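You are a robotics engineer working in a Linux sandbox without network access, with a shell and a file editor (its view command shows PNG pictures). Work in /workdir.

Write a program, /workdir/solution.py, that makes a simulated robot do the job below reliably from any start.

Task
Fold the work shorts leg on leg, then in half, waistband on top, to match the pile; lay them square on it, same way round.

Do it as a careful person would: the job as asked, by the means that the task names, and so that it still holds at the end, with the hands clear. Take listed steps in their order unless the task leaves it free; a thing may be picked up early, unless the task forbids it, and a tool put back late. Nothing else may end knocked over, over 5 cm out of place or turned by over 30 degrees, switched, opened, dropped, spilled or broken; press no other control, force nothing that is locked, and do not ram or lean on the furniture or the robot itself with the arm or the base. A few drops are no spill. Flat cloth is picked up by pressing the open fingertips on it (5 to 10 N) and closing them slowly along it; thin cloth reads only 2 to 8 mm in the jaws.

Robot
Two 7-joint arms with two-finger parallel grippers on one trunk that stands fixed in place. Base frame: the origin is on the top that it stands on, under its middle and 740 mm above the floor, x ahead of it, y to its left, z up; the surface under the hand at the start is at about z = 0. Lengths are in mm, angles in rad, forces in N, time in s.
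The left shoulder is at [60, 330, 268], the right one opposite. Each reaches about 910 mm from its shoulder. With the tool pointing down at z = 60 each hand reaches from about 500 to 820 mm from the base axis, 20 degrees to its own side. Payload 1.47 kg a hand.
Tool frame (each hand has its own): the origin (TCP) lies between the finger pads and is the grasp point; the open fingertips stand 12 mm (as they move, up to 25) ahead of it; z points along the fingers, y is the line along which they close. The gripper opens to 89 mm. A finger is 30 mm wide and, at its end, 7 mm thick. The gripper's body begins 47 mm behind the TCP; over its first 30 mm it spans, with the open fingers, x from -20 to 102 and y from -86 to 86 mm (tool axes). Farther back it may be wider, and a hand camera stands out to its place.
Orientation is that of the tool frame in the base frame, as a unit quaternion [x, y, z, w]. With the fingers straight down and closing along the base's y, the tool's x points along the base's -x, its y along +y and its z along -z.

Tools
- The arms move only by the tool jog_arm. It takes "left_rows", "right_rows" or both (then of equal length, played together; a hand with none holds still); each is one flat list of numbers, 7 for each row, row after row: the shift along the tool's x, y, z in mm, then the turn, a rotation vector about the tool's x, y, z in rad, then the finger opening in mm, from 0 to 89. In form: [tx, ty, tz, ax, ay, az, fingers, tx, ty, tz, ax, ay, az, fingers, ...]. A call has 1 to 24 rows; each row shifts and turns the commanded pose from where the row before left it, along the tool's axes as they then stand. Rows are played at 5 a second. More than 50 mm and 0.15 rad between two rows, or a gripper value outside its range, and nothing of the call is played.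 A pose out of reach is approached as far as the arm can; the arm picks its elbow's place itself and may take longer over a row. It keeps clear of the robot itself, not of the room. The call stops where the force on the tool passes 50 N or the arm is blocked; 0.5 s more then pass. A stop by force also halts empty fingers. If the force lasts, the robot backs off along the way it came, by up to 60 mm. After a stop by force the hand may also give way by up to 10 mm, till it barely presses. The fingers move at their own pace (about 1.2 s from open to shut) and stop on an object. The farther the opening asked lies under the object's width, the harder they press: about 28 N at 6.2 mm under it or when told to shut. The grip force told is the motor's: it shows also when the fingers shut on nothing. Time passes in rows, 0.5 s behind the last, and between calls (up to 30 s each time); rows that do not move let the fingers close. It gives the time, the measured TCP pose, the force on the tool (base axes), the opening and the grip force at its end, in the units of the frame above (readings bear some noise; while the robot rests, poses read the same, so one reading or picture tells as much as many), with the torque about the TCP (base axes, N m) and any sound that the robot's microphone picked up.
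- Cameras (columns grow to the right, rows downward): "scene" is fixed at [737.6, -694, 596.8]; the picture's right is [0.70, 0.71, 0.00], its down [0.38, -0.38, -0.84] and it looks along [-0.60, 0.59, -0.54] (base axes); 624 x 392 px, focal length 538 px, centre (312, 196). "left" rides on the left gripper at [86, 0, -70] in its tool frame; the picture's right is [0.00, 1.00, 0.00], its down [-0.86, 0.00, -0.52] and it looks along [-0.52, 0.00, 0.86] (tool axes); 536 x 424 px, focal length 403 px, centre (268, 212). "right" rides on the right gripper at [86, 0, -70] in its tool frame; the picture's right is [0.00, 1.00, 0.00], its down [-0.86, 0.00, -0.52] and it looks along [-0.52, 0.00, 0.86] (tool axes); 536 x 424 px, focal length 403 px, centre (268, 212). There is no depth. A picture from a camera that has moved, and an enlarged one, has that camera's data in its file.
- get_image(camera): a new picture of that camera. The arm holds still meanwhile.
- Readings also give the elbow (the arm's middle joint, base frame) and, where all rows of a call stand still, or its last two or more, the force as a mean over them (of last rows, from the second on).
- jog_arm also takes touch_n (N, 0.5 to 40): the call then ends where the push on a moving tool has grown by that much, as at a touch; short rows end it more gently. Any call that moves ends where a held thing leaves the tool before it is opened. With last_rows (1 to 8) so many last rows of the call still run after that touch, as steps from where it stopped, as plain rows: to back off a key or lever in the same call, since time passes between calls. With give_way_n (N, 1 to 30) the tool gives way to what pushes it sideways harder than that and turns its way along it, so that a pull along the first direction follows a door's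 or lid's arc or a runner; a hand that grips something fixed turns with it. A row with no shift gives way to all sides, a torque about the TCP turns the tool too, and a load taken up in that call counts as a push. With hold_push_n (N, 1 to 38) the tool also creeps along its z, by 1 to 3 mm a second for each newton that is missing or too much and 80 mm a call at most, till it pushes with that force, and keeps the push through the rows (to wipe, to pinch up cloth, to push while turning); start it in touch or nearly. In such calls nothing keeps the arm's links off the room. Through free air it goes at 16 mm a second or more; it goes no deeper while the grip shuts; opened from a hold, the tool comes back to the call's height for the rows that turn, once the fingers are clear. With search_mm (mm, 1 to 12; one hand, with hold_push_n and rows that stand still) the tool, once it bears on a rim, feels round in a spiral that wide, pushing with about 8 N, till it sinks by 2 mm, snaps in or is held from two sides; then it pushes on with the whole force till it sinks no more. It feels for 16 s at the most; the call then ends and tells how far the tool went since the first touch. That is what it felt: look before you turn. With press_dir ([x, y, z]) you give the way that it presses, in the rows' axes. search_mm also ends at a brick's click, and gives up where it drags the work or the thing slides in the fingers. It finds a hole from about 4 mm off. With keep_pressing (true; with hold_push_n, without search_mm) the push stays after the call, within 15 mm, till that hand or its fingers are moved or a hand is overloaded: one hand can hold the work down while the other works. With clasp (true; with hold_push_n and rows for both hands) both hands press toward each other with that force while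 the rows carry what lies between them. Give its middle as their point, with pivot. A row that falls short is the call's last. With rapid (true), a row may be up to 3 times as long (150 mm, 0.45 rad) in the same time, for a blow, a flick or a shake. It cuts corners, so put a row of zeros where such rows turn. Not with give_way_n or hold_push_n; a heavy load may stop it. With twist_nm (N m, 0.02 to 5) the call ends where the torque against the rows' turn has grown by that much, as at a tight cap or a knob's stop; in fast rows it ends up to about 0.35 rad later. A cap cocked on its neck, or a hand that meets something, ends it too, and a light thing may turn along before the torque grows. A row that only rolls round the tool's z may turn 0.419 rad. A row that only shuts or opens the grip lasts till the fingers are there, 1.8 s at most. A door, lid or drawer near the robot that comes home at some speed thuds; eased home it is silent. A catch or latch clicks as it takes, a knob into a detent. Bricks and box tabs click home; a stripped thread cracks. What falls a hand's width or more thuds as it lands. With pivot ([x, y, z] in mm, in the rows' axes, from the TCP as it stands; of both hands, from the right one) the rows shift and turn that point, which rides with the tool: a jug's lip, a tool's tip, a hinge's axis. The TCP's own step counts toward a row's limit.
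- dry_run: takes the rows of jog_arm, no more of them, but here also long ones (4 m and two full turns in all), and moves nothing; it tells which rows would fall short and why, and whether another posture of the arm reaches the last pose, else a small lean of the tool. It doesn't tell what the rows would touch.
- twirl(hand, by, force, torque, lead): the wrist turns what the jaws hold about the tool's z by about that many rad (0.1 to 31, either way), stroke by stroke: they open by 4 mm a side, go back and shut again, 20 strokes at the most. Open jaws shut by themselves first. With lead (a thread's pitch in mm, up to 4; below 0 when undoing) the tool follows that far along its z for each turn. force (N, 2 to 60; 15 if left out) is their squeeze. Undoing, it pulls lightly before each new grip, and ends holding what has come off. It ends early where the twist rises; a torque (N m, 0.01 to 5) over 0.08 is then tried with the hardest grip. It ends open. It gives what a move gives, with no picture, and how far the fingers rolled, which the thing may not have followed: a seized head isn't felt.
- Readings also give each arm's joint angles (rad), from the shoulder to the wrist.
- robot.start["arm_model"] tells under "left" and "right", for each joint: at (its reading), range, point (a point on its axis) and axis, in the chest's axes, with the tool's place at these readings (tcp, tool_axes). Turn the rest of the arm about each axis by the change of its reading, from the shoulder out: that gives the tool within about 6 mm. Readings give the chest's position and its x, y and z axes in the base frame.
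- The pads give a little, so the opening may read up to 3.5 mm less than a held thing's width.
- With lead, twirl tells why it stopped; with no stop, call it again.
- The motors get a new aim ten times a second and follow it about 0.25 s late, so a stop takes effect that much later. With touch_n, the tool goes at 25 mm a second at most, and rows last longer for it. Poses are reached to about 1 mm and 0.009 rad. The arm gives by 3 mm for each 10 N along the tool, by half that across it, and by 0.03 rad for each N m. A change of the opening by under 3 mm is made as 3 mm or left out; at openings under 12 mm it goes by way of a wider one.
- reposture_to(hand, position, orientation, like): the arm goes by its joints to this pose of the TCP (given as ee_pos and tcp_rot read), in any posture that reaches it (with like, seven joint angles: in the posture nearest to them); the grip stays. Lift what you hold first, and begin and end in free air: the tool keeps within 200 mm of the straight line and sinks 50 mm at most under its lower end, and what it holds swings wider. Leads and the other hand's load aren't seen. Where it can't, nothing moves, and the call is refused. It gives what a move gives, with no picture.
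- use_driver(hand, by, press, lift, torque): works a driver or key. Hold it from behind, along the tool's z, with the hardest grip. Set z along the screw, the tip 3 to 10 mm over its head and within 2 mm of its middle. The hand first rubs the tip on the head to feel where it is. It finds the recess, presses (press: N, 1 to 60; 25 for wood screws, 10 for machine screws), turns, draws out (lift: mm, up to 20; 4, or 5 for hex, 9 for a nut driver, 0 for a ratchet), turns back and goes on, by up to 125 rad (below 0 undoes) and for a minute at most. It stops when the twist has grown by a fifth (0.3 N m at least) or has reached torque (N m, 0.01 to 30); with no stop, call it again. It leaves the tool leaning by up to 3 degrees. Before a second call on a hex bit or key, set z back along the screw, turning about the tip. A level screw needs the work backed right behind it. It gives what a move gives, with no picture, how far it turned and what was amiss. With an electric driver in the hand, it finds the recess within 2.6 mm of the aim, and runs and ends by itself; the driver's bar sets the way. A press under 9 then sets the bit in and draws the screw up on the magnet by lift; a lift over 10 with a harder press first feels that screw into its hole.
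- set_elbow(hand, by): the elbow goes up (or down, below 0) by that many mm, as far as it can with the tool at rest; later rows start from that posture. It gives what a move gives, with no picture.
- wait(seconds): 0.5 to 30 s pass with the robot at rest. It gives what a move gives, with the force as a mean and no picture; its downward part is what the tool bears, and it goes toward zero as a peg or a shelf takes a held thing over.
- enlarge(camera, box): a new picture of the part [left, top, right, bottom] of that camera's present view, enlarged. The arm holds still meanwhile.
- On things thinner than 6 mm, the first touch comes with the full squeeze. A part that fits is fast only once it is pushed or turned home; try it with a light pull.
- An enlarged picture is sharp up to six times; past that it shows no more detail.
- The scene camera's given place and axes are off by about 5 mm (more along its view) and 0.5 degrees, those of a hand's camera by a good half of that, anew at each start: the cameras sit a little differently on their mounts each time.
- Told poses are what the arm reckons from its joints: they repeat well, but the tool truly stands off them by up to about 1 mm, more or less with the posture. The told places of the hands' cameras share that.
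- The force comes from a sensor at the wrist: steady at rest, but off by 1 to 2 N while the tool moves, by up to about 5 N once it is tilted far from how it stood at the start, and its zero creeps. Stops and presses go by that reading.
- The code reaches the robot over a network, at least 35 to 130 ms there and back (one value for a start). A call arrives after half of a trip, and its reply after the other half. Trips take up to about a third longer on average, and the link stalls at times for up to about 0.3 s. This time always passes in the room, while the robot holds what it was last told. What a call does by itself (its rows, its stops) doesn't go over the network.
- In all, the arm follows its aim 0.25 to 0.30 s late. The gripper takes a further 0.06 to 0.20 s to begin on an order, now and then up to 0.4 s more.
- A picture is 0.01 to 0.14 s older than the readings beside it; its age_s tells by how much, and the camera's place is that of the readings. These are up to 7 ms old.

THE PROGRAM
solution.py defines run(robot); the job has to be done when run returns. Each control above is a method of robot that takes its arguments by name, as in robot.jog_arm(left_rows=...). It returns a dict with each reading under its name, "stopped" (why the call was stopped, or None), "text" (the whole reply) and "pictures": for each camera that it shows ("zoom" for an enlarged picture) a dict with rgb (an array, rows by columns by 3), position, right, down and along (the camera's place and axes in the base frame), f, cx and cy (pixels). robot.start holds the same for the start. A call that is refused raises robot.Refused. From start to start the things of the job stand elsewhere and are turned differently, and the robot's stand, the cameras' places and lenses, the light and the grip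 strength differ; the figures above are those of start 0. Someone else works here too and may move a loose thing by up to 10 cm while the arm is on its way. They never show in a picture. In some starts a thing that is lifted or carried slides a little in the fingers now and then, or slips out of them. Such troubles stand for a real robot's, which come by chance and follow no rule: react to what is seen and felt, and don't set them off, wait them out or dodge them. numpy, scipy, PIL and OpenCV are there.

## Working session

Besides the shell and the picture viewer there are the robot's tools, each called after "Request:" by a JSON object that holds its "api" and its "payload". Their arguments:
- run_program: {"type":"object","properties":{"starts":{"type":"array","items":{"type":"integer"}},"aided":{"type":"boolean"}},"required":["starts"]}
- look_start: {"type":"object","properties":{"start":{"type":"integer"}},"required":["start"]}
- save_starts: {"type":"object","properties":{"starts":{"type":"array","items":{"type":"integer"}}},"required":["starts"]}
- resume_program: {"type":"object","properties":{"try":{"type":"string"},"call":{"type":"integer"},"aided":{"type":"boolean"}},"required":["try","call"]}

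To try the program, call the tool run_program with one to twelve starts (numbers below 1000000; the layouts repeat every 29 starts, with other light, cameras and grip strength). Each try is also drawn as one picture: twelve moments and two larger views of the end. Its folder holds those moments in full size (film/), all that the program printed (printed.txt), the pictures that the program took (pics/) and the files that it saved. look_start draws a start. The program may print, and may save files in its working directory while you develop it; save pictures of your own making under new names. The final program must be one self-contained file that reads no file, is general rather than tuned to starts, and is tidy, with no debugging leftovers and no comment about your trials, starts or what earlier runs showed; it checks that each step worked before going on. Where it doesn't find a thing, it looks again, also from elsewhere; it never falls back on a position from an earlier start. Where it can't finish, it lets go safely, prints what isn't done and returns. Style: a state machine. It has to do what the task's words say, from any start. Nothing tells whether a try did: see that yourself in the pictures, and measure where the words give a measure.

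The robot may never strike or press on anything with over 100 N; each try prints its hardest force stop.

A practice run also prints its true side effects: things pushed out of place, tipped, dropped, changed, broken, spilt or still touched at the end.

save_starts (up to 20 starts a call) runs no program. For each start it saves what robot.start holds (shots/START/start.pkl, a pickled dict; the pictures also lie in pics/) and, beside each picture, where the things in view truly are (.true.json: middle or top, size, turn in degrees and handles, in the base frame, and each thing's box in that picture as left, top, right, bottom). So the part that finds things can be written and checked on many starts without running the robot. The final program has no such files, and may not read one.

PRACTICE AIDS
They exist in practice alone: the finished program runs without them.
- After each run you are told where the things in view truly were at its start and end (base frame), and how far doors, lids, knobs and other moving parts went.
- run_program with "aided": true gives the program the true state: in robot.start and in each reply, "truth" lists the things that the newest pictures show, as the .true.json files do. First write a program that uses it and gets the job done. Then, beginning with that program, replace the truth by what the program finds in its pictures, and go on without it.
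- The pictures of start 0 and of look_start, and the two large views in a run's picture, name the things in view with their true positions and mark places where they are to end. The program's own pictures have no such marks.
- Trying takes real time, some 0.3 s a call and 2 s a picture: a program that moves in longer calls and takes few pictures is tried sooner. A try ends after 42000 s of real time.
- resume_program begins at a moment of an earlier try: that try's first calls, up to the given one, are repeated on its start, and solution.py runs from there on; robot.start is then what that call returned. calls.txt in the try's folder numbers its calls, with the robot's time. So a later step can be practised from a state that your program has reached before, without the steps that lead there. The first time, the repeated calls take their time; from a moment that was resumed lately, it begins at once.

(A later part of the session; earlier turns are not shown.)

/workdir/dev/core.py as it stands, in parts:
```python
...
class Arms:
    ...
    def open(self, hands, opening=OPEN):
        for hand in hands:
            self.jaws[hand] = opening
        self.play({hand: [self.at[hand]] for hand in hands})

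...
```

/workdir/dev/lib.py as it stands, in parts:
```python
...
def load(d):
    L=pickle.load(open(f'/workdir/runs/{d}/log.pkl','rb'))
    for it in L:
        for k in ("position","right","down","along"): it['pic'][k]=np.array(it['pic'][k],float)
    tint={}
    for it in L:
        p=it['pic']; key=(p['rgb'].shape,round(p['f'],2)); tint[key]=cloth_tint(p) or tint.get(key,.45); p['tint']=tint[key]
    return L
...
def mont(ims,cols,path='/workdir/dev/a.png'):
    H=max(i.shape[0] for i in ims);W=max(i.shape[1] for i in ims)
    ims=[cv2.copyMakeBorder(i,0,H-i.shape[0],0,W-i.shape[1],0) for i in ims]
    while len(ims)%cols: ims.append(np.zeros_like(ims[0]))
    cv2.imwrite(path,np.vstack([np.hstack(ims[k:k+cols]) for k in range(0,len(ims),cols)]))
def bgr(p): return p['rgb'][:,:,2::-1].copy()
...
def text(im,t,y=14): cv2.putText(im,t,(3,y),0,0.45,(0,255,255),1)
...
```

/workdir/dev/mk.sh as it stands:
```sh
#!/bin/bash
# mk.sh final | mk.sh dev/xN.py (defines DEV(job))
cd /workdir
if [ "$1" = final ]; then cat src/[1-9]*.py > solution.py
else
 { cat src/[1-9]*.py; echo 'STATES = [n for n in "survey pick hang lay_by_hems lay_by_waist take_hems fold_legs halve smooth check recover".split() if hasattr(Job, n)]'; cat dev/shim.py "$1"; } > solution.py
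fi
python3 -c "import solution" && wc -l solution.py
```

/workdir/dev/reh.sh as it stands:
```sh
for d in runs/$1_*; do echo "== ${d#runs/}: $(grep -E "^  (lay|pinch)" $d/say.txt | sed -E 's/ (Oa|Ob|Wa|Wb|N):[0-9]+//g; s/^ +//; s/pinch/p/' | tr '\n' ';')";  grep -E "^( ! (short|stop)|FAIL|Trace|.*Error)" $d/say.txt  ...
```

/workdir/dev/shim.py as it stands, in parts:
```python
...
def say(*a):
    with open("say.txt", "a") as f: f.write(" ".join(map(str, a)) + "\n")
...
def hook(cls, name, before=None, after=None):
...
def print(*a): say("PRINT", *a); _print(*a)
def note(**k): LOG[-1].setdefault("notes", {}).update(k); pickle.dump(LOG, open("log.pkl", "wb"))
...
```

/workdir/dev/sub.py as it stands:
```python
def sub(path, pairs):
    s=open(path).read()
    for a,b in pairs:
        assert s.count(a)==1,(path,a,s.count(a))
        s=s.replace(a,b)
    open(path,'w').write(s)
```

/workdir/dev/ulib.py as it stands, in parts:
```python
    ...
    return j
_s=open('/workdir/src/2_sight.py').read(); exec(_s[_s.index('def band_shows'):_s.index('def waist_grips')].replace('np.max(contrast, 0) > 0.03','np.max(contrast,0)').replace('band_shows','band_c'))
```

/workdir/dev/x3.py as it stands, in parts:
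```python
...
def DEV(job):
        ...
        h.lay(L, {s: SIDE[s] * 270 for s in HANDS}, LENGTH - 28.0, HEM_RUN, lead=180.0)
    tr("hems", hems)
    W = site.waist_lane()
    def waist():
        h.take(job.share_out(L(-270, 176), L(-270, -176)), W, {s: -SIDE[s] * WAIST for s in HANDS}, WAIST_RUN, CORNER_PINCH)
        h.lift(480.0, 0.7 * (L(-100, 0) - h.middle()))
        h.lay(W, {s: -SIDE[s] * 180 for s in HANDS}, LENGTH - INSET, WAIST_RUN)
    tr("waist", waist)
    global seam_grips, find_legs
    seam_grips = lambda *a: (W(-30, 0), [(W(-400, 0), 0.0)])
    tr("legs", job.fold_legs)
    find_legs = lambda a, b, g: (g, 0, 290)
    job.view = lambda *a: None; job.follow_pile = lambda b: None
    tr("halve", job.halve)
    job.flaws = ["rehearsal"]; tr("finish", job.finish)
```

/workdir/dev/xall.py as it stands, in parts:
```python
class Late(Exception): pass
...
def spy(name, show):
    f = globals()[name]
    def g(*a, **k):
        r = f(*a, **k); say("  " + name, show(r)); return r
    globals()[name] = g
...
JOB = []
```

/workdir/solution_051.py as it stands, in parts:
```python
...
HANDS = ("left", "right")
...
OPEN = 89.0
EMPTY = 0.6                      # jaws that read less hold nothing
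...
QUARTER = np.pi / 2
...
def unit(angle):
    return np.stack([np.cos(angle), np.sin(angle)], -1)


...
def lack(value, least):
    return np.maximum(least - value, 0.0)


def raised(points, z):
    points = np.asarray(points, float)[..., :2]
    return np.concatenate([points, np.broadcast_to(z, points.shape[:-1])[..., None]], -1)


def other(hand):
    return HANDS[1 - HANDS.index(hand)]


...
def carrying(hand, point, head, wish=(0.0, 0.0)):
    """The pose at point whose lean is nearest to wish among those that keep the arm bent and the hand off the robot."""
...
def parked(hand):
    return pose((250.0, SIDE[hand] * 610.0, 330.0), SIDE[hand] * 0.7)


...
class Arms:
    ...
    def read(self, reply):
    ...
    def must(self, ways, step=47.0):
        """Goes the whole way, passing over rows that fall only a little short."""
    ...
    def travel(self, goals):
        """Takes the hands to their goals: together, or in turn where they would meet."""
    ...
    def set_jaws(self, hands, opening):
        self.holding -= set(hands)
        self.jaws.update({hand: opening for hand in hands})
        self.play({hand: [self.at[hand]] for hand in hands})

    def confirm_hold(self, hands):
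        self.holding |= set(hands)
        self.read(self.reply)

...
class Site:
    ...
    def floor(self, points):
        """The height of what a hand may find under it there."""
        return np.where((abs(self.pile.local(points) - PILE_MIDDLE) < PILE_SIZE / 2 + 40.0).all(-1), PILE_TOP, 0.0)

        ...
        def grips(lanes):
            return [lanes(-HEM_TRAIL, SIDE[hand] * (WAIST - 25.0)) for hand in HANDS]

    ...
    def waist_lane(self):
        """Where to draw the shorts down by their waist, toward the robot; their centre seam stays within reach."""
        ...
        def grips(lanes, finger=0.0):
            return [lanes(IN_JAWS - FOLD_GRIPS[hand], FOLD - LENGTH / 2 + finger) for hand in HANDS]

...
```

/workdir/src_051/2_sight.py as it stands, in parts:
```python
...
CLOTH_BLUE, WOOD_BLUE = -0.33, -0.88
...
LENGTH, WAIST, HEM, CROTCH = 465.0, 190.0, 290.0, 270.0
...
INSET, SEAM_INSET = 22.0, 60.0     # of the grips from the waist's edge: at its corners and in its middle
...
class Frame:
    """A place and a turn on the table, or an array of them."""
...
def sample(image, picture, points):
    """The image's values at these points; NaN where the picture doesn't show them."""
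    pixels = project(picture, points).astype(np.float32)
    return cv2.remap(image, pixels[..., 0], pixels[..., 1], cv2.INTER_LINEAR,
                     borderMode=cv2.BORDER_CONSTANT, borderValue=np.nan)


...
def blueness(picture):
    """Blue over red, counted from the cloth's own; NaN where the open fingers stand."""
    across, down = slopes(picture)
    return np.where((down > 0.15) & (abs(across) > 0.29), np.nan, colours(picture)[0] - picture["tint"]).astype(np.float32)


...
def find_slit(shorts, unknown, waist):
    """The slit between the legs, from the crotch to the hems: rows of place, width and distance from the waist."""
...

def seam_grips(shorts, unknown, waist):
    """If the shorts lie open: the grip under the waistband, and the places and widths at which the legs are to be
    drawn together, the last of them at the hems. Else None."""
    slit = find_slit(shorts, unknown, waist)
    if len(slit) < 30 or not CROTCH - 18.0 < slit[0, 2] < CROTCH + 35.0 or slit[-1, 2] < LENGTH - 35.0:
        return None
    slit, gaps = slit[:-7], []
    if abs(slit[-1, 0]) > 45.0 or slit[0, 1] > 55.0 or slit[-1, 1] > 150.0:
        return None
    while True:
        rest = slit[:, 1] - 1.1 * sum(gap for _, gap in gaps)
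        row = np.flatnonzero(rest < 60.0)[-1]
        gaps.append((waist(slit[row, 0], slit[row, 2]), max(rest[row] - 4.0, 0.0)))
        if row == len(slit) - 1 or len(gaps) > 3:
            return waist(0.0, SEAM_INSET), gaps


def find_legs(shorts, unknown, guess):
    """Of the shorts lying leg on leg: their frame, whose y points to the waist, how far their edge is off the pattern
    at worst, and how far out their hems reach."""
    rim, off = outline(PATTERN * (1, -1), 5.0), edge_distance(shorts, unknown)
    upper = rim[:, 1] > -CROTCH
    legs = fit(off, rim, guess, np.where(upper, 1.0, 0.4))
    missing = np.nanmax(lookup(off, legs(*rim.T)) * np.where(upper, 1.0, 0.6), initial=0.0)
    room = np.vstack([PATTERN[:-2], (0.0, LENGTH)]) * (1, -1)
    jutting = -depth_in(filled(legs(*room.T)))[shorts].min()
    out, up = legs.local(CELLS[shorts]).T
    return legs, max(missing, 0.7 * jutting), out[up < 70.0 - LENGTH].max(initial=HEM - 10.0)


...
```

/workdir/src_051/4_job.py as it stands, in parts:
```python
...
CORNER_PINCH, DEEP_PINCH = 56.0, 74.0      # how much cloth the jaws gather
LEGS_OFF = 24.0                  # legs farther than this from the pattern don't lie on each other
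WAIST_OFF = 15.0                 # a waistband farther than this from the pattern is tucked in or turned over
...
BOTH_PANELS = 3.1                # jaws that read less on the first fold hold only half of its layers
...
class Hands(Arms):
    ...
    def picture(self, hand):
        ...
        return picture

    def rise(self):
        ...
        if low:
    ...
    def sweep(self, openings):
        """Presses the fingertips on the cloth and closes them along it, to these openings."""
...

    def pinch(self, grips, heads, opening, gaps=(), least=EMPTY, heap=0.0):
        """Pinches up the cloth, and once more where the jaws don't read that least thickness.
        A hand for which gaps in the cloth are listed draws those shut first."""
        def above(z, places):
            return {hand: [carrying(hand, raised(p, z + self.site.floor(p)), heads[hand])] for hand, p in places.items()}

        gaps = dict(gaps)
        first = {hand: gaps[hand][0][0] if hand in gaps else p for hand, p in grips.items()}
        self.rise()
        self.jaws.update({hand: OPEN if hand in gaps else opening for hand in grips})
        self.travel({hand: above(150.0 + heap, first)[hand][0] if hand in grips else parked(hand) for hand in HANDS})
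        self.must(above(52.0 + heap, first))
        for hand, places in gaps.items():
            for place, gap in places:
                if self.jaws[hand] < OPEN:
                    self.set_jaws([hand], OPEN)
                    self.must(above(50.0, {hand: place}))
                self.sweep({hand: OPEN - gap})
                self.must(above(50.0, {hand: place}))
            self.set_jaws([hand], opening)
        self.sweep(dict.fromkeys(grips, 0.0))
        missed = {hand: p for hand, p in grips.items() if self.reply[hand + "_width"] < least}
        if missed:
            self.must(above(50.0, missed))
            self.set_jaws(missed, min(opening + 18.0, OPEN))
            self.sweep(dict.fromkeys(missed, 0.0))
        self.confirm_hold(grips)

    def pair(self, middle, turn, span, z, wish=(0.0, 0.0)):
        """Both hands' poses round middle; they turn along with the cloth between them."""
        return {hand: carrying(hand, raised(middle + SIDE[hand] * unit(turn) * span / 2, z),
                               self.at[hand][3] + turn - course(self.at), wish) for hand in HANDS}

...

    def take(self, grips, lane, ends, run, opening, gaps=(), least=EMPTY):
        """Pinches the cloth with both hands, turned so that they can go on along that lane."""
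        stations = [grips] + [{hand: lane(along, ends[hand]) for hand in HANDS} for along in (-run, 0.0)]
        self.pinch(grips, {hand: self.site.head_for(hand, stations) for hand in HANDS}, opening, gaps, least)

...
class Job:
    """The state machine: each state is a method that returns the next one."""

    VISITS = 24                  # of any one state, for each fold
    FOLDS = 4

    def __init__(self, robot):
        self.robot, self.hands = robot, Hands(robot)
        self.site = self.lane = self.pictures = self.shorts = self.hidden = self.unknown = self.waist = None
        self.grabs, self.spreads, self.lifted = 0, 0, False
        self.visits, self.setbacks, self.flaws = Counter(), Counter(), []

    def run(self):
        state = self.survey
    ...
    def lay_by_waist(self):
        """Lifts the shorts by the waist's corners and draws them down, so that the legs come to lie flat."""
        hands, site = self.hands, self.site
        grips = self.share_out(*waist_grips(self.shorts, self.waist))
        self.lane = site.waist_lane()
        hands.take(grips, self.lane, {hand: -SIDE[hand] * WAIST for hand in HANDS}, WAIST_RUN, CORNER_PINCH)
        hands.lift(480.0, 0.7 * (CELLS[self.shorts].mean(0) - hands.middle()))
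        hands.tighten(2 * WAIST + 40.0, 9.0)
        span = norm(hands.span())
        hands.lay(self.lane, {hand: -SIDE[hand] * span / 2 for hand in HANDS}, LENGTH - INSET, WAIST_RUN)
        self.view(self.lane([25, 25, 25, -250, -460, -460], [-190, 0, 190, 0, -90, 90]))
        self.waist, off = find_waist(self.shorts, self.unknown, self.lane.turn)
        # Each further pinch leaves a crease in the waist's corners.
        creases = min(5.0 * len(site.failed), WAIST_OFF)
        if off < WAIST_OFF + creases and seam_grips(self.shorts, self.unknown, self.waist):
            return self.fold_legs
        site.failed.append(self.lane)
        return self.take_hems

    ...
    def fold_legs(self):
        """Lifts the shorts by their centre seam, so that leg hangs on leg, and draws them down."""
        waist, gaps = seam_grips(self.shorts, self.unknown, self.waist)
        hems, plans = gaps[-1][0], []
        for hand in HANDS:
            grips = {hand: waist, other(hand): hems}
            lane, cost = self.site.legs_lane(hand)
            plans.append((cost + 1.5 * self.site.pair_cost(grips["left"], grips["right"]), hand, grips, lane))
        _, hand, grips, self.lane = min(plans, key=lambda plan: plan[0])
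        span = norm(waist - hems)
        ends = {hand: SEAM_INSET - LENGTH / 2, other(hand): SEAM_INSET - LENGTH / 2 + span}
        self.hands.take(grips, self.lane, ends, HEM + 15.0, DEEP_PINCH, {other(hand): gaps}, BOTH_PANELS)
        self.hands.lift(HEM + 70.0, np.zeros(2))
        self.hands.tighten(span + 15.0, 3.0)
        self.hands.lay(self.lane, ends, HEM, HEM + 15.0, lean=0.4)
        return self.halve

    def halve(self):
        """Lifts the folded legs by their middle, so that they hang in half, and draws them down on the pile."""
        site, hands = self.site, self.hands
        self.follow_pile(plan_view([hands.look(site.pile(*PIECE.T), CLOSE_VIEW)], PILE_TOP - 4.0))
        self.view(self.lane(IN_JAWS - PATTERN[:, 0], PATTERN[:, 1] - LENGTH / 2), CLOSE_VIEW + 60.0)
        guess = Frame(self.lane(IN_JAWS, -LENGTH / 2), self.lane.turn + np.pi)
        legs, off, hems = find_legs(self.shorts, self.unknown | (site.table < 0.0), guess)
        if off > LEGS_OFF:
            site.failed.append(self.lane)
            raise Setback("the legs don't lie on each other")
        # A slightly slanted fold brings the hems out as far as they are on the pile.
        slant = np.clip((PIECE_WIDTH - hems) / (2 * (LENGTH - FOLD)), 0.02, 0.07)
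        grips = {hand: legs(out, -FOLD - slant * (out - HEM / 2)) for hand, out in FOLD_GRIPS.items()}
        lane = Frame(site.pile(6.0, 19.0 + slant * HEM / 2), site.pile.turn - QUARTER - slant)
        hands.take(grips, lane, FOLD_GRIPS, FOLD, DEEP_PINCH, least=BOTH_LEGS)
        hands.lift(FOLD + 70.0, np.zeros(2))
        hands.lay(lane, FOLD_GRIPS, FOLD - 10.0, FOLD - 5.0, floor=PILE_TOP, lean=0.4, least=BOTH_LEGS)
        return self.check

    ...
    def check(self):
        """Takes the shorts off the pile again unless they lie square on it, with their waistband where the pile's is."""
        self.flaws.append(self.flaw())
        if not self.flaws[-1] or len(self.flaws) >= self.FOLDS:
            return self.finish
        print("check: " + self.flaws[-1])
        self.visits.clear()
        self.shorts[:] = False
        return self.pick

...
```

View /workdir/dev/a.png

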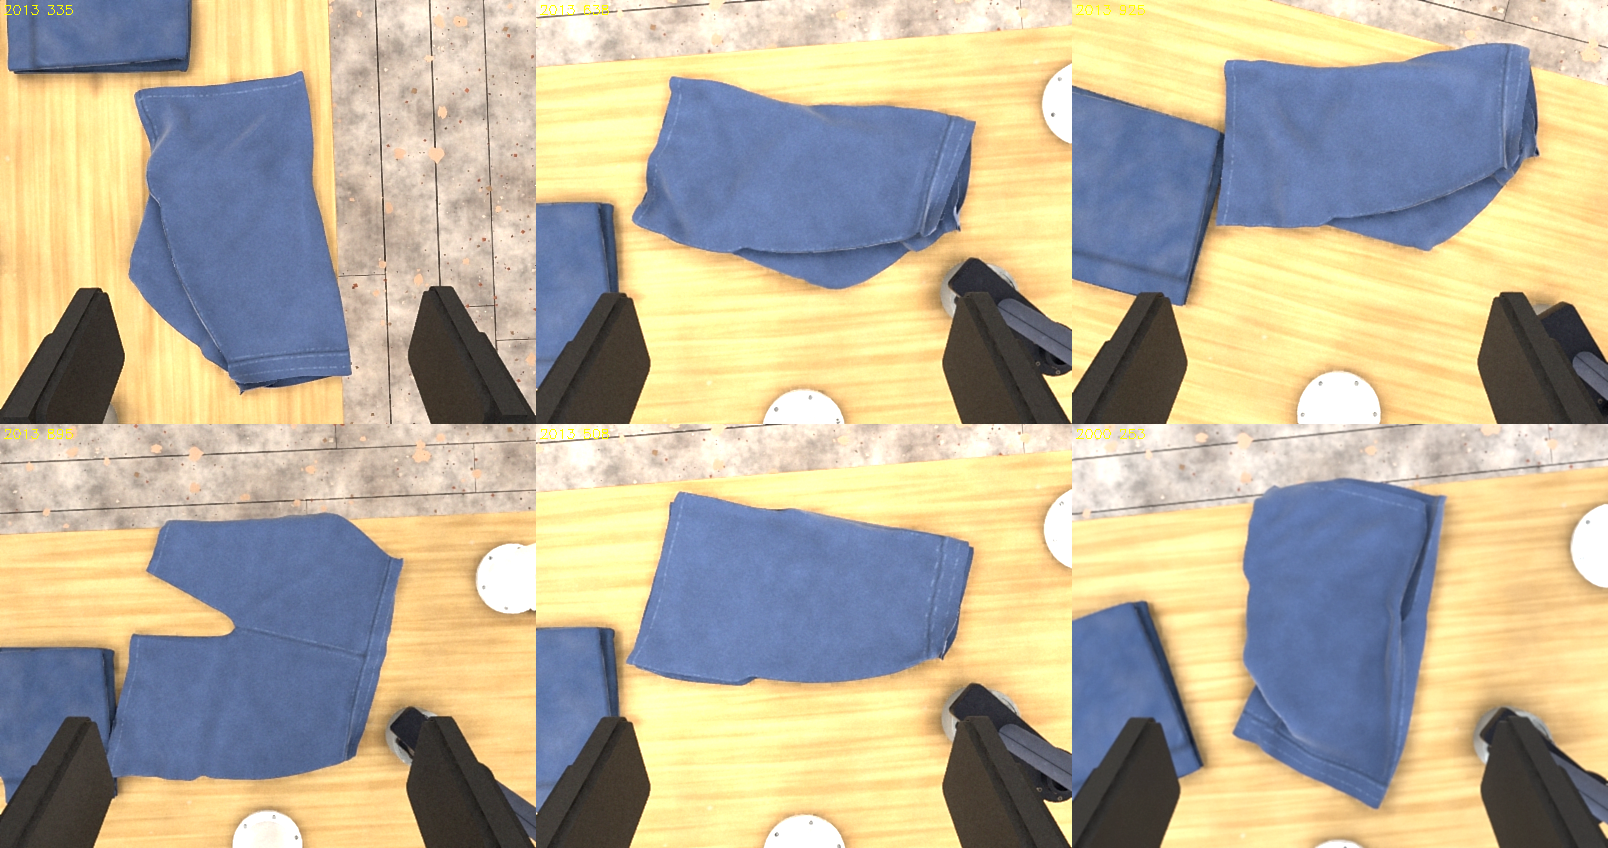

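```bash
cd /workdir; python3 - <<'E'
exec(open('dev/sub.py').read())
s=open('src/2_sight.py').read()
a,b=s.index('def seam_grips'),s.index('def find_legs')
s=s[:a]+'''def open_slit(shorts, unknown, waist):
    """The slit's rows down to where the hems are gripped; None unless the shorts lie open."""
    slit = find_slit(shorts, unknown, waist)
    if len(slit) < 30 or not CROTCH - 18.0 < slit[0, 2] < CROTCH + 35.0 or slit[-1, 2] < LENGTH - 35.0:
        return None
    slit = slit[:-7]
    return None if abs(slit[-1, 0]) > 45.0 or slit[0, 1] > 55.0 or slit[-1, 1] > 150.0 else slit


def follow_slit(picture, waist, first, expected):
    """The rows of the slit, found within those it had at first; as expected where the picture doesn't show them."""
    aside = np.arange(-100.0, 101.0)
    out = first[:, :1] + aside
    blue = sample(blueness(picture), picture, raised(waist(out, first[:, 2:] + 0 * out), 3.0))
    bare = np.where(np.isnan(blue), abs(out - expected[:, :1]) < expected[:, 1:2] / 2, blue < CLOTH_BLUE)
    bare &= abs(aside) < first[:, 1:2] / 2 + 15.0
    width = bare.sum(1)
    place = np.where(width > 2, (out * bare).sum(1) / np.maximum(width, 1), expected[:, 0])
    return np.column_stack([place, width, first[:, 2]])


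'''+s[b:]
open('src/2_sight.py','w').write(s)
s=open('src/4_job.py').read()
a,b=s.index('    def pinch('),s.index('    def pair(')
s=s[:a]+'''    def hover(self, places, z):
        self.must({hand: [carrying(hand, raised(p, z + self.site.floor(p)), self.at[hand][3])]
                   for hand, p in places.items()})

    def gather(self, hand, waist, first):
        """Draws the legs together, as near their hems as the jaws span the slit, till it is seen to be shut there.
        Gives the grip at the hems and the gap that is left."""
        slit = first
        for stroke in range(STROKES + 1):
            self.hover({hand: waist(first[-1, 0], first[-1, 2] - 75.0) + 30.0 * unit(self.at[hand][3])}, 190.0)
            slit = follow_slit(self.picture(hand), waist, first, slit)
            spanned = slit[slit[:, 1] < OPEN - 26.0]
            if slit[-1, 1] < 16.0 or stroke == STROKES or not len(spanned):
                return waist(slit[-1, 0], slit[-1, 2]), slit[-1, 1]
            out, width, down = spanned[-1]
            self.hover({hand: waist(out, down)}, 50.0)
            self.sweep({hand: OPEN - max(width - 4.0, 10.0)})
            self.hover({hand: waist(out, down)}, 50.0)
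            self.set_jaws([hand], OPEN)
            slit[:, 1] = lack(width, slit[:, 1])

    def pinch(self, grips, heads, opening, slits=None, least=EMPTY, heap=0.0):
        """Pinches up the cloth, and once more where the jaws don't read that least thickness.
        A hand whose grip lies on the slit between the legs draws that shut first."""
        self.rise()
        self.jaws.update({hand: OPEN if hand in (slits or {}) else opening for hand in grips})
        self.travel({hand: carrying(hand, raised(grips[hand], 150.0 + heap + self.site.floor(grips[hand])), heads[hand])
                     if hand in grips else parked(hand) for hand in HANDS})
        for hand, slit in (slits or {}).items():
            grips[hand], gap = self.gather(hand, *slit)
            self.jaws[hand] = min(opening + gap, OPEN)
        self.hover(grips, 52.0 + heap)
        self.sweep(dict.fromkeys(grips, 0.0))
        missed = {hand: p for hand, p in grips.items() if self.reply[hand + "_width"] < least}
        if missed:
            self.hover(missed, 50.0)
            self.set_jaws(missed, min(opening + 18.0, OPEN))
            self.sweep(dict.fromkeys(missed, 0.0))
        self.confirm_hold(grips)

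'''+s[b:]
open('src/4_job.py','w').write(s)
sub('src/4_job.py',[
("def take(self, grips, lane, ends, run, opening, gaps=(), least=EMPTY)","def take(self, grips, lane, ends, run, opening, slits=None, least=EMPTY)"),
("for hand in HANDS}, opening, gaps, least)","for hand in HANDS}, opening, slits, least)"),
("and seam_grips(self.shorts, self.unknown, self.waist):","and open_slit(self.shorts, self.unknown, self.waist) is not None:"),
('''        waist, gaps = seam_grips(self.shorts, self.unknown, self.waist)
        hems, plans = gaps[-1][0], []
''','''        slit, plans = open_slit(self.shorts, self.unknown, self.waist), []
        waist, hems = self.waist(0.0, SEAM_INSET), self.waist(slit[-1, 0], slit[-1, 2])
'''),
("{other(hand): gaps}, BOTH_PANELS)","{other(hand): (self.waist, slit)}, BOTH_PANELS)"),
("LEGS_OFF = 24.0 ","STROKES = 4                      # with which the legs are drawn together, at most\nLEGS_OFF = 24.0 "),
('''        lane = Frame(site.pile(6.0, 19.0 + slant * HEM / 2), site.pile.turn - QUARTER - slant)
''','''        turn = slant - 0.02
        lane = Frame(site.pile(8.0, 19.0 + turn * HEM / 2), site.pile.turn - QUARTER - turn)
'''),
('''    FOLDS = 4
''','''    FOLDS, LATEST_FOLD = 4, 1800.0         # how often the shorts are folded anew, and till when (s)
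'''),
("if not self.flaws[-1] or len(self.flaws) >= self.FOLDS:","if not self.flaws[-1] or len(self.flaws) >= self.FOLDS or self.hands.reply[\"clock\"] > self.LATEST_FOLD:"),
])
E
cat > dev/x5.py <<'E'
# up to the first fold's check; logs the gather
exec_all = None
E
cp dev/xall.py dev/x5.py; cat >> dev/x5.py <<'E'
LIMIT = 450
spy("follow_slit", lambda r: (note(slit=r.copy(), waist=(JOB[0].waist.origin, JOB[0].waist.turn)), f"o{r[-1,0]:.0f} w{r[-1,1]:.0f} mid{r[len(r)//2,1]:.0f}")[1])
_fl = find_legs
def find_legs(*a):
    _fl(*a); raise Late()
def harder(j, r):
    if not j.site.failed and int(abs(j.robot.start["pictures"]["left"]["f"]) * 10) % 2:
        j.site.failed.append(j.site.waist_lane()); say("  second lane")
hook(Job, "survey", None, harder)
E
sed -i 's/global seam_grips, find_legs/global open_slit, find_legs, follow_slit/; s/    seam_grips = lambda .*/    job.waist = Frame(W(30, 0), W.turn + QUARTER); rows = np.linspace((0, 25, 275), (0, 100, 440), 40); open_slit = lambda *a: rows; follow_slit = lambda p, w, f, e: e.copy()/' dev/x3.py
awk 'length>125' src/*.py; dev/mk.sh dev/x3.py
```

```text
1434 solution.py
```

Request:
{"api": "run_program", "payload": {"starts": [12,28,0,26,22,9]}}

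```text
start 12: the program ran to its end; ended at 126 s after 54 calls; force stops 0; side effects: none; picture: runs/052_start12/film.png
truly, at the start (base frame, mm): blue work shorts middle [188.0, 22.0, 27.0], its own corners (two of the hem, then the upper outer ends) [[175.0, 78.0, 2.0], [106.0, -25.0, 1.0], [137.0, 23.0, 13.0], [117.0, 75.0, 1.0]], the middle of its top edge [85.0, -76.0, 33.0], 24% lying open
truly, at the end (base frame, mm): blue work shorts middle [188.0, 22.0, 27.0], its own corners (two of the hem, then the upper outer ends) [[175.0, 78.0, 2.0], [106.0, -25.0, 1.0], [137.0, 23.0, 13.0], [117.0, 75.0, 1.0]], the middle of its top edge [85.0, -76.0, 33.0], 24% lying open; folded work shorts middle [530.0, 463.0, 24.0], turned 45.0 degrees
Not done: rehearsal.

start 28: the program ran to its end; ended at 117 s after 52 calls; force stops 0; side effects: none; picture: runs/052_start28/film.png
truly, at the start (base frame, mm): blue work shorts middle [222.0, -17.0, 27.0], its own corners (two of the hem, then the upper outer ends) [[227.0, 40.0, 2.0], [130.0, -38.0, 1.0], [175.0, -2.0, 13.0], [170.0, 55.0, 1.0]], the middle of its top edge [94.0, -80.0, 33.0], 24% lying open; folded work shorts middle [528.0, 390.0, 24.0], turned 60.0 degrees; folded work shorts middle [539.0, 374.0, 8.0], turned 57.0 degrees
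truly, at the end (base frame, mm): blue work shorts middle [222.0, -17.0, 27.0], its own corners (two of the hem, then the upper outer ends) [[227.0, 40.0, 2.0], [130.0, -38.0, 1.0], [175.0, -2.0, 13.0], [170.0, 55.0, 1.0]], the middle of its top edge [94.0, -80.0, 33.0], 24% lying open
Not done: rehearsal.

start 0: the program ran to its end; ended at 121 s after 52 calls; force stops 0; side effects: none; picture: runs/052_start0/film.png
truly, at the start (base frame, mm): blue work shorts middle [318.0, -344.0, 27.0], its own corners (two of the hem, then the upper outer ends) [[272.0, -307.0, 2.0], [283.0, -432.0, 1.0], [278.0, -374.0, 13.0], [229.0, -346.0, 1.0]], the middle of its top edge [298.0, -485.0, 34.0], 24% lying open; folded work shorts middle [227.0, 42.0, 24.0], turned 89.0 degrees; folded work shorts middle [247.0, 43.0, 8.0], turned 87.0 degrees
truly, at the end (base frame, mm): blue work shorts middle [318.0, -344.0, 27.0], its own corners (two of the hem, then the upper outer ends) [[272.0, -307.0, 2.0], [283.0, -432.0, 1.0], [278.0, -374.0, 13.0], [229.0, -346.0, 1.0]], the middle of its top edge [298.0, -485.0, 34.0], 24% lying open
Not done: rehearsal.

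start 26: the program ran to its end; ended at 133 s after 54 calls; force stops 0; side effects: none; picture: runs/052_start26/film.png
truly, at the start (base frame, mm): blue work shorts middle [382.0, -359.0, 27.0], its own corners (two of the hem, then the upper outer ends) [[356.0, -308.0, 1.0], [316.0, -426.0, 1.0], [334.0, -371.0, 13.0], [300.0, -326.0, 1.0]], the middle of its top edge [308.0, -481.0, 33.0], 24% lying open; folded work shorts middle [255.0, 54.0, 24.0], turned 78.0 degrees; folded work shorts middle [268.0, 42.0, 8.0], turned 75.0 degrees
truly, at the end (base frame, mm): blue work shorts middle [382.0, -360.0, 27.0], its own corners (two of the hem, then the upper outer ends) [[356.0, -308.0, 1.0], [316.0, -426.0, 1.0], [333.0, -371.0, 13.0], [300.0, -326.0, 1.0]], the middle of its top edge [308.0, -481.0, 33.0], 24% lying open
Not done: rehearsal.

start 22: the program ran to its end; ended at 127 s after 53 calls; force stops 0; side effects: none; picture: runs/052_start22/film.png
truly, at the start (base frame, mm): blue work shorts middle [147.0, -56.0, 27.0], its own corners (two of the hem, then the upper outer ends) [[142.0, 2.0, 2.0], [60.0, -92.0, 1.0], [97.0, -48.0, 13.0], [84.0, 7.0, 1.0]], the middle of its top edge [32.0, -140.0, 33.0], 24% lying open
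truly, at the end (base frame, mm): blue work shorts middle [147.0, -56.0, 27.0], its own corners (two of the hem, then the upper outer ends) [[142.0, 2.0, 2.0], [60.0, -92.0, 1.0], [97.0, -48.0, 13.0], [84.0, 7.0, 1.0]], the middle of its top edge [32.0, -140.0, 33.0], 24% lying open
Not done: rehearsal.

start 9: the program ran to its end; ended at 126 s after 53 calls; force stops 0; side effects: none; picture: runs/052_start9/film.png
truly, at the start (base frame, mm): blue work shorts middle [292.0, -157.0, 27.0], its own corners (two of the hem, then the upper outer ends) [[267.0, -106.0, 1.0], [224.0, -222.0, 1.0], [243.0, -168.0, 13.0], [211.0, -122.0, 1.0]], the middle of its top edge [214.0, -277.0, 34.0], 24% lying open; folded work shorts middle [284.0, 233.0, 24.0], turned 89.0 degrees; folded work shorts middle [304.0, 232.0, 8.0], turned 86.0 degrees
truly, at the end (base frame, mm): blue work shorts middle [292.0, -157.0, 27.0], its own corners (two of the hem, then the upper outer ends) [[267.0, -106.0, 1.0], [224.0, -222.0, 1.0], [243.0, -168.0, 13.0], [211.0, -122.0, 1.0]], the middle of its top edge [214.0, -277.0, 34.0], 24% lying open
Not done: rehearsal.
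```

```bash
cd /workdir && bash dev/reh.sh 052
```

```text
== 052_start0: lay 520,-380 0;p l250,-204  r250,-556 ;lay 200,260 150;p l226,245  r555,55 ;lay 260,-280 200;p r276,-301  l456,-247 ;lay 328,-109 -4;
== 052_start12: lay 520,280 0;p l250,456  r250,104 ;lay 200,240 140;p l223,221  r514,-24 ;lay 300,40 230;p r324,30  l453,167 ;lay 496,286 -48;
== 052_start22: lay 520,280 0;p l250,456  r250,104 ;lay 220,220 140;p l243,201  r534,-44 ;lay 240,0 220;p r262,-14  l413,99 ;lay 524,169 -46;
== 052_start26: lay 520,-380 0;p l250,-204  r250,-556 ;lay 200,-240 210;p r226,-225  l555,-35 ;lay 500,180 340;p r501,206  l328,281 ;lay 323,-115 -16;
== 052_start28: lay 520,380 0;p l250,556  r250,204 ;lay 200,240 150;p l226,225  r555,35 ;lay 260,20 230;p r284,10  l413,147 ;lay 537,203 -34;
== 052_start9: lay 540,-220 0;p l270,-44  r270,-396 ;lay 200,20 140;p l223,1  r514,-244 ;lay 260,-240 190;p r272,-263  l459,-241 ;lay 384,82 -5;
```

```bash
cd /workdir && dev/mk.sh dev/x5.py
```

```text
1451 solution.py
```

Request:
{"api": "run_program", "payload": {"starts": [2013,2000,41,57,63,290,70,2003], "aided": true}}

```text
start 2013: the program ran to its end; ended at 240 s after 115 calls; force stops 0; side effects: none; picture: runs/053_start2013/film.png
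truly, at the start (base frame, mm): blue work shorts middle [188.0, 22.0, 27.0], its own corners (two of the hem, then the upper outer ends) [[175.0, 78.0, 2.0], [106.0, -25.0, 1.0], [137.0, 23.0, 13.0], [117.0, 75.0, 1.0]], the middle of its top edge [85.0, -76.0, 33.0], 24% lying open; folded work shorts middle [530.0, 463.0, 24.0], turned 45.0 degrees; folded work shorts middle [546.0, 451.0, 8.0], turned 43.0 degrees
truly, at the end (base frame, mm): blue work shorts middle [322.0, 101.0, 7.0], its own corners (two of the hem, then the upper outer ends) [[598.0, 49.0, 10.0], [603.0, 60.0, 19.0], [212.0, 301.0, 20.0], [193.0, 278.0, 18.0]], the middle of its top edge [70.0, 176.0, 10.0], 49% lying open

start 2000: the program ran to its end; ended at 340 s after 149 calls; force stops 0; side effects: none; picture: runs/053_start2000/film.png
truly, at the start (base frame, mm): blue work shorts middle [222.0, -17.0, 27.0], its own corners (two of the hem, then the upper outer ends) [[227.0, 40.0, 2.0], [130.0, -38.0, 1.0], [175.0, -2.0, 13.0], [170.0, 55.0, 1.0]], the middle of its top edge [94.0, -80.0, 33.0], 24% lying open; folded work shorts middle [528.0, 390.0, 24.0], turned 60.0 degrees; folded work shorts middle [539.0, 374.0, 8.0], turned 57.0 degrees
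truly, at the end (base frame, mm): blue work shorts middle [324.0, 105.0, 6.0], its own corners (two of the hem, then the upper outer ends) [[599.0, 60.0, 15.0], [597.0, 59.0, 7.0], [191.0, 293.0, 17.0], [201.0, 294.0, 24.0]], the middle of its top edge [67.0, 173.0, 14.0], 50% lying open

start 41: the program ran to its end; ended at 249 s after 114 calls; force stops 0; side effects: none; picture: runs/053_start41/film.png
truly, at the start (base frame, mm): blue work shorts middle [188.0, 22.0, 27.0], its own corners (two of the hem, then the upper outer ends) [[175.0, 78.0, 2.0], [106.0, -25.0, 1.0], [137.0, 23.0, 13.0], [117.0, 75.0, 1.0]], the middle of its top edge [85.0, -76.0, 33.0], 24% lying open; folded work shorts middle [530.0, 463.0, 24.0], turned 45.0 degrees; folded work shorts middle [546.0, 451.0, 8.0], turned 43.0 degrees
truly, at the end (base frame, mm): blue work shorts middle [325.0, 103.0, 7.0], its own corners (two of the hem, then the upper outer ends) [[610.0, 42.0, 11.0], [595.0, 55.0, 25.0], [205.0, 293.0, 42.0], [204.0, 291.0, 14.0]], the middle of its top edge [72.0, 179.0, 14.0], 48% lying open

start 57: the program ran to its end; ended at 243 s after 118 calls; force stops 0; side effects: none; picture: runs/053_start57/film.png
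truly, at the start (base frame, mm): blue work shorts middle [222.0, -17.0, 27.0], its own corners (two of the hem, then the upper outer ends) [[227.0, 40.0, 2.0], [130.0, -38.0, 1.0], [175.0, -1.0, 13.0], [170.0, 55.0, 1.0]], the middle of its top edge [95.0, -80.0, 33.0], 24% lying open; folded work shorts middle [528.0, 390.0, 24.0], turned 60.0 degrees; folded work shorts middle [539.0, 374.0, 8.0], turned 57.0 degrees
truly, at the end (base frame, mm): blue work shorts middle [323.0, 104.0, 7.0], its own corners (two of the hem, then the upper outer ends) [[594.0, 42.0, 22.0], [575.0, 65.0, 1.0], [191.0, 289.0, 14.0], [215.0, 293.0, 15.0]], the middle of its top edge [66.0, 187.0, 17.0], 48% lying open

start 63: the program ran to its end; ended at 558 s after 245 calls; force stops 0; side effects: none; picture: runs/053_start63/film.png
truly, at the start (base frame, mm): blue work shorts middle [378.0, -238.0, 27.0], its own corners (two of the hem, then the upper outer ends) [[330.0, -206.0, 2.0], [352.0, -328.0, 1.0], [341.0, -272.0, 13.0], [290.0, -248.0, 1.0]], the middle of its top edge [372.0, -380.0, 34.0], 24% lying open; folded work shorts middle [299.0, 233.0, 24.0], turned 102.0 degrees; folded work shorts middle [316.0, 230.0, 8.0], turned 100.0 degrees
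truly, at the end (base frame, mm): blue work shorts middle [367.0, -152.0, 12.0], its own corners (two of the hem, then the upper outer ends) [[521.0, 54.0, 25.0], [511.0, 62.0, 2.0], [157.0, -211.0, 2.0], [182.0, -186.0, 29.0]], the middle of its top edge [187.0, -374.0, 18.0], 47% lying open
lay_by_waist: the cloth left the right hand
take_hems: the cloth left the left hand

start 290: the program ran to its end; ended at 562 s after 234 calls; force stops 0; side effects: work shorts is still touched; picture: runs/053_start290/film.png
truly, at the start (base frame, mm): blue work shorts middle [318.0, -344.0, 27.0], its own corners (two of the hem, then the upper outer ends) [[272.0, -307.0, 2.0], [283.0, -432.0, 1.0], [278.0, -374.0, 13.0], [229.0, -346.0, 1.0]], the middle of its top edge [298.0, -485.0, 34.0], 24% lying open; folded work shorts middle [227.0, 42.0, 24.0], turned 89.0 degrees; folded work shorts middle [247.0, 43.0, 8.0], turned 87.0 degrees
truly, at the end (base frame, mm): blue work shorts middle [359.0, -103.0, 336.0], its own corners (two of the hem, then the upper outer ends) [[389.0, -227.0, 345.0], [389.0, -164.0, 343.0], [393.0, -77.0, 125.0], [444.0, -61.0, 148.0]], the middle of its top edge [289.0, 0.0, 176.0], 11% lying open
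hang: the cloth left the right hand
fold_legs: a hand did not get to its place

start 70: the program ran to its end; ended at 236 s after 112 calls; force stops 0; side effects: none; picture: runs/053_start70/film.png
truly, at the start (base frame, mm): blue work shorts middle [188.0, 22.0, 27.0], its own corners (two of the hem, then the upper outer ends) [[175.0, 78.0, 2.0], [106.0, -25.0, 1.0], [137.0, 23.0, 13.0], [117.0, 75.0, 1.0]], the middle of its top edge [85.0, -76.0, 33.0], 24% lying open; folded work shorts middle [530.0, 463.0, 24.0], turned 45.0 degrees; folded work shorts middle [546.0, 451.0, 8.0], turned 43.0 degrees
truly, at the end (base frame, mm): blue work shorts middle [342.0, 104.0, 8.0], its own corners (two of the hem, then the upper outer ends) [[621.0, 48.0, 9.0], [625.0, 64.0, 15.0], [230.0, 300.0, 36.0], [218.0, 289.0, 18.0]], the middle of its top edge [95.0, 181.0, 20.0], 48% lying open

start 2003: the program ran to its end; ended at 247 s after 111 calls; force stops 0; side effects: none; picture: runs/053_start2003/film.png
truly, at the start (base frame, mm): blue work shorts middle [241.0, -52.0, 27.0], its own corners (two of the hem, then the upper outer ends) [[227.0, 4.0, 2.0], [160.0, -101.0, 1.0], [191.0, -52.0, 13.0], [169.0, 0.0, 1.0]], the middle of its top edge [139.0, -152.0, 33.0], 24% lying open; folded work shorts middle [500.0, 425.0, 24.0], turned 46.0 degrees; folded work shorts middle [515.0, 414.0, 8.0], turned 44.0 degrees
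truly, at the end (base frame, mm): blue work shorts middle [335.0, 93.0, 6.0], its own corners (two of the hem, then the upper outer ends) [[613.0, 42.0, 19.0], [621.0, 49.0, 2.0], [201.0, 284.0, 5.0], [209.0, 278.0, 42.0]], the middle of its top edge [71.0, 163.0, 18.0], 49% lying open
```

```bash
cd /workdir; for d in runs/053_*; do echo "== ${d#runs/} $(grep -c 'second lane' $d/say.txt) $(grep -E '^[A-Z]' $d/say.txt | cut -d' ' -f1 | sed 's/LAY_BY_//' | cut -c1-4 | tr '\n' ' ')"; sed -n '/^FOLD_LEGS/,$p' $d/say.txt | grep -E "follow|shut|find_legs|short|stop|AGAIN|Error|real" | sed 's/follow_slit//; s/^ *//' | cut -c1-110 | tr '\n' ';'; echo; done
```

```text
== 053_start2000 0 SURV PICK HANG HANG HEMS WAIS TAKE HEMS WAIS FOLD HALV LATE END 
o1 w73 mid59;! stop fold_legs 124 stopped in row 1 (right hand): the held thing left the tool; the commanded pose is now th;o-3 w13 mid4;shut #131 t310 l226,212,31 w7.1 g21 F8 r534,38,27 w4.0 g28 F7;find_legs 8 O294;real 3274;
== 053_start2003 0 SURV PICK HANG HANG HEMS WAIS FOLD HALV LATE END 
o-2 w97 mid63;! stop fold_legs 78 stopped in row 1 (right hand): the held thing left the tool; the commanded pose is now the;o-2 w39 mid12;! stop fold_legs 86 stopped in row 1 (right hand): the held thing left the tool; the commanded pose is now the;o-2 w11 mid0;shut #93 t217 l215,164,28 w10.4 g23 F7 r560,54,28 w10.8 g24 F7;find_legs 15 O289;real 2310;
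== 053_start2013 0 SURV PICK HANG HANG HEMS WAIS FOLD HALV LATE END 
o2 w88 mid67;! stop fold_legs 82 stopped in row 1 (right hand): the held thing left the tool; the commanded pose is now the;o-2 w32 mid11;! stop fold_legs 90 stopped in row 1 (right hand): the held thing left the tool; the commanded pose is now the;o-4 w4 mid0;shut #97 t211 l235,217,29 w6.8 g21 F8 r544,45,27 w4.0 g28 F7;find_legs 7 O298;real 2490;
== 053_start290 0 SURV PICK HANG HANG HANG PRIN RECO SURV PICK HANG HANG HEMS PICK HANG HANG HEMS WAIS TAKE HEMS WAIS FOLD PRIN RECO LATE END 
o-4 w99 mid76;! stop fold_legs 211 stopped in row 1 (right hand): the held thing left the tool; the commanded pose is now th;o-6 w44 mid19;! stop fold_legs 219 stopped in row 1 (right hand): the held thing left the tool; the commanded pose is now th;o-6 w10 mid8;shut #226 t548 l234,235,29 w6.8 g10 F7 r547,61,29 w6.8 g17 F7;! stop fold_legs 227 stopped in row 2 (left hand): the arm was blocked (arm near the robot's body); the comman;real 4906;
== 053_start41 0 SURV PICK HANG HANG HEMS WAIS FOLD HALV LATE END 
o8 w90 mid65;! stop fold_legs 80 stopped in row 1 (right hand): the held thing left the tool; the commanded pose is now the;o6 w33 mid10;! stop fold_legs 88 stopped in row 1 (right hand): the held thing left the tool; the commanded pose is now the;o4 w3 mid0;shut #95 t217 l239,219,29 w5.3 g17 F9 r551,34,27 w4.0 g28 F7;find_legs 12 O289;real 2492;
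== 053_start57 0 SURV PICK HANG HANG HEMS WAIS FOLD HALV LATE END 
o-30 w75 mid60;! stop fold_legs 84 stopped in row 1 (right hand): the held thing left the tool; the commanded pose is now the;o-36 w22 mid9;! stop fold_legs 92 stopped in row 1 (right hand): the held thing left the tool; the commanded pose is now the;o-37 w9 mid4;shut #99 t213 l227,222,30 w6.5 g15 F5 r544,87,28 w4.0 g28 F8;find_legs 15 O284;real 2264;
== 053_start63 0 SURV PICK HANG HANG HEMS WAIS PRIN RECO HANG HANG HEMS WAIS TAKE PRIN RECO HANG HANG HEMS WAIS FOLD HALV LATE END 
o16 w79 mid59;! stop fold_legs 220 stopped in row 1 (left hand): the held thing left the tool; the commanded pose is now the;o20 w9 mid4;shut #227 t526 l544,-63,28 w4.0 g28 F7 r232,-222,30 w8.9 g26 F8;find_legs 35 O290;real 4919;
== 053_start70 0 SURV PICK HANG HANG HEMS WAIS FOLD HALV LATE END 
o8 w85 mid58;! stop fold_legs 78 stopped in row 1 (right hand): the held thing left the tool; the commanded pose is now the;o8 w30 mid9;! stop fold_legs 86 stopped in row 1 (right hand): the held thing left the tool; the commanded pose is now the;o7 w10 mid0;shut #93 t204 l233,218,30 w8.1 g25 F5 r492,-22,28 w4.1 g28 F7;find_legs 9 O296;real 2347;
```

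```bash
cd /workdir; tail -22 runs/053_start290/say.txt | cut -c1-190; tail -9 runs/053_start63/say.txt | cut -c1-170; cat > dev/tl.py <<'E'
exec(open('/workdir/dev/lib.py').read())
ims=[]
for a in sys.argv[1:]:
    d,k=a.split(':'); L=load(d)
    for it in [L[int(i)] for i in k.split(',')]:
        im=cv2.resize(np.clip(bgr(it['pic'])*1.4,0,255).astype(np.uint8),(450,340)); text(im,f"{d[9:]} {it['tag']} {it['call']}"); ims.append(im)
mont(ims,4)
E
python3 - <<'E'
exec(open('/workdir/dev/lib.py').read())
for d in ('053_start63','053_start290'): print([(it['tag'][:6],it['call']) for it in load(d)[-11:]])
E
```

```text
  lay 200,240 150
  laid #199 t489 l293,402,66 w4.8 g20 F13 r107,79,67 w7.5 g11 F13
  seen 0.86 Oa627,300,-110 Ob394,-146,1 Wb88,104,48 Wa268,417,14 N173,270,4
  find_waist 4
  find_slit c276 h448 w102
FOLD_LEGS #204 t499
  find_slit c276 h448 w102
  pinch l234,239 N:68 Wa:181 r551,69 Oa:243 Ob:266
  follow_slit o-4 w99 mid76
 ! stop fold_legs 211 stopped in row 1 (right hand): the held thing left the tool; the commanded pose is now the measured one
  follow_slit o-6 w44 mid19
 ! stop fold_legs 219 stopped in row 1 (right hand): the held thing left the tool; the commanded pose is now the measured one
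  follow_slit o-6 w10 mid8
  shut #226 t548 l234,235,29 w6.8 g10 F7 r547,61,29 w6.8 g17 F7
 ! stop fold_legs 227 stopped in row 2 (left hand): the arm was blocked (arm near the robot's body); the commanded pose is now the m
PRINT fold_legs: a hand did not get to its place
RECOVER #227 t549 l233,236,30 w6.8 g10 F4 r547,60,31 w5.6 g14 F4
   ~l #230 w6.4>3.6 z600
 ! reposture left 232 [-0.9, -0.5, -0.1, 2.2, -0.0, 1.4, -0.2]
LATE
END #234 t562 r359,-145,599 w4.4 g12 F2
real 4906
  taut 365 T2.9
  lay 420,-260 300
  laid #238 t544 l581,-166,35 w4.0 g27 F4 r266,-350,34 w7.6 g22 F2
HALVE #241 t548
  seen 0.47 Oa521,54,25 Ob511,62,2 Wb157,-211,2 Wa182,-186,29 N187,-374,18
  find_legs 35 O290
LATE
END #245 t558
real 4919
[('held', 200), ('down', 206), ('lay_by', 212), ('fold_l', 216), ('fold_l', 224), ('held', 231), ('held', 232), ('held', 233), ('down', 238), ('halve', 243), ('halve', 245)]
[('down', 156), ('lay_by', 161), ('take_h', 163), ('down', 177), ('lay_by', 183), ('held', 193), ('down', 199), ('lay_by', 204), ('fold_l', 207), ('fold_l', 215), ('fold_l', 223)]
```

```bash
cd /workdir && python3 dev/tl.py 053_start63:-9,-8,-7,-1 053_start290:-4,-3,-2,-1; grep -h "blocked" runs/0[345]*/say.txt | cut -c1-130 | sort | uniq -c | head -20
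```

```text
      1  ! stop fold_legs 227 stopped in row 2 (left hand): the arm was blocked (arm near the robot's body); the commanded pose is now the
```

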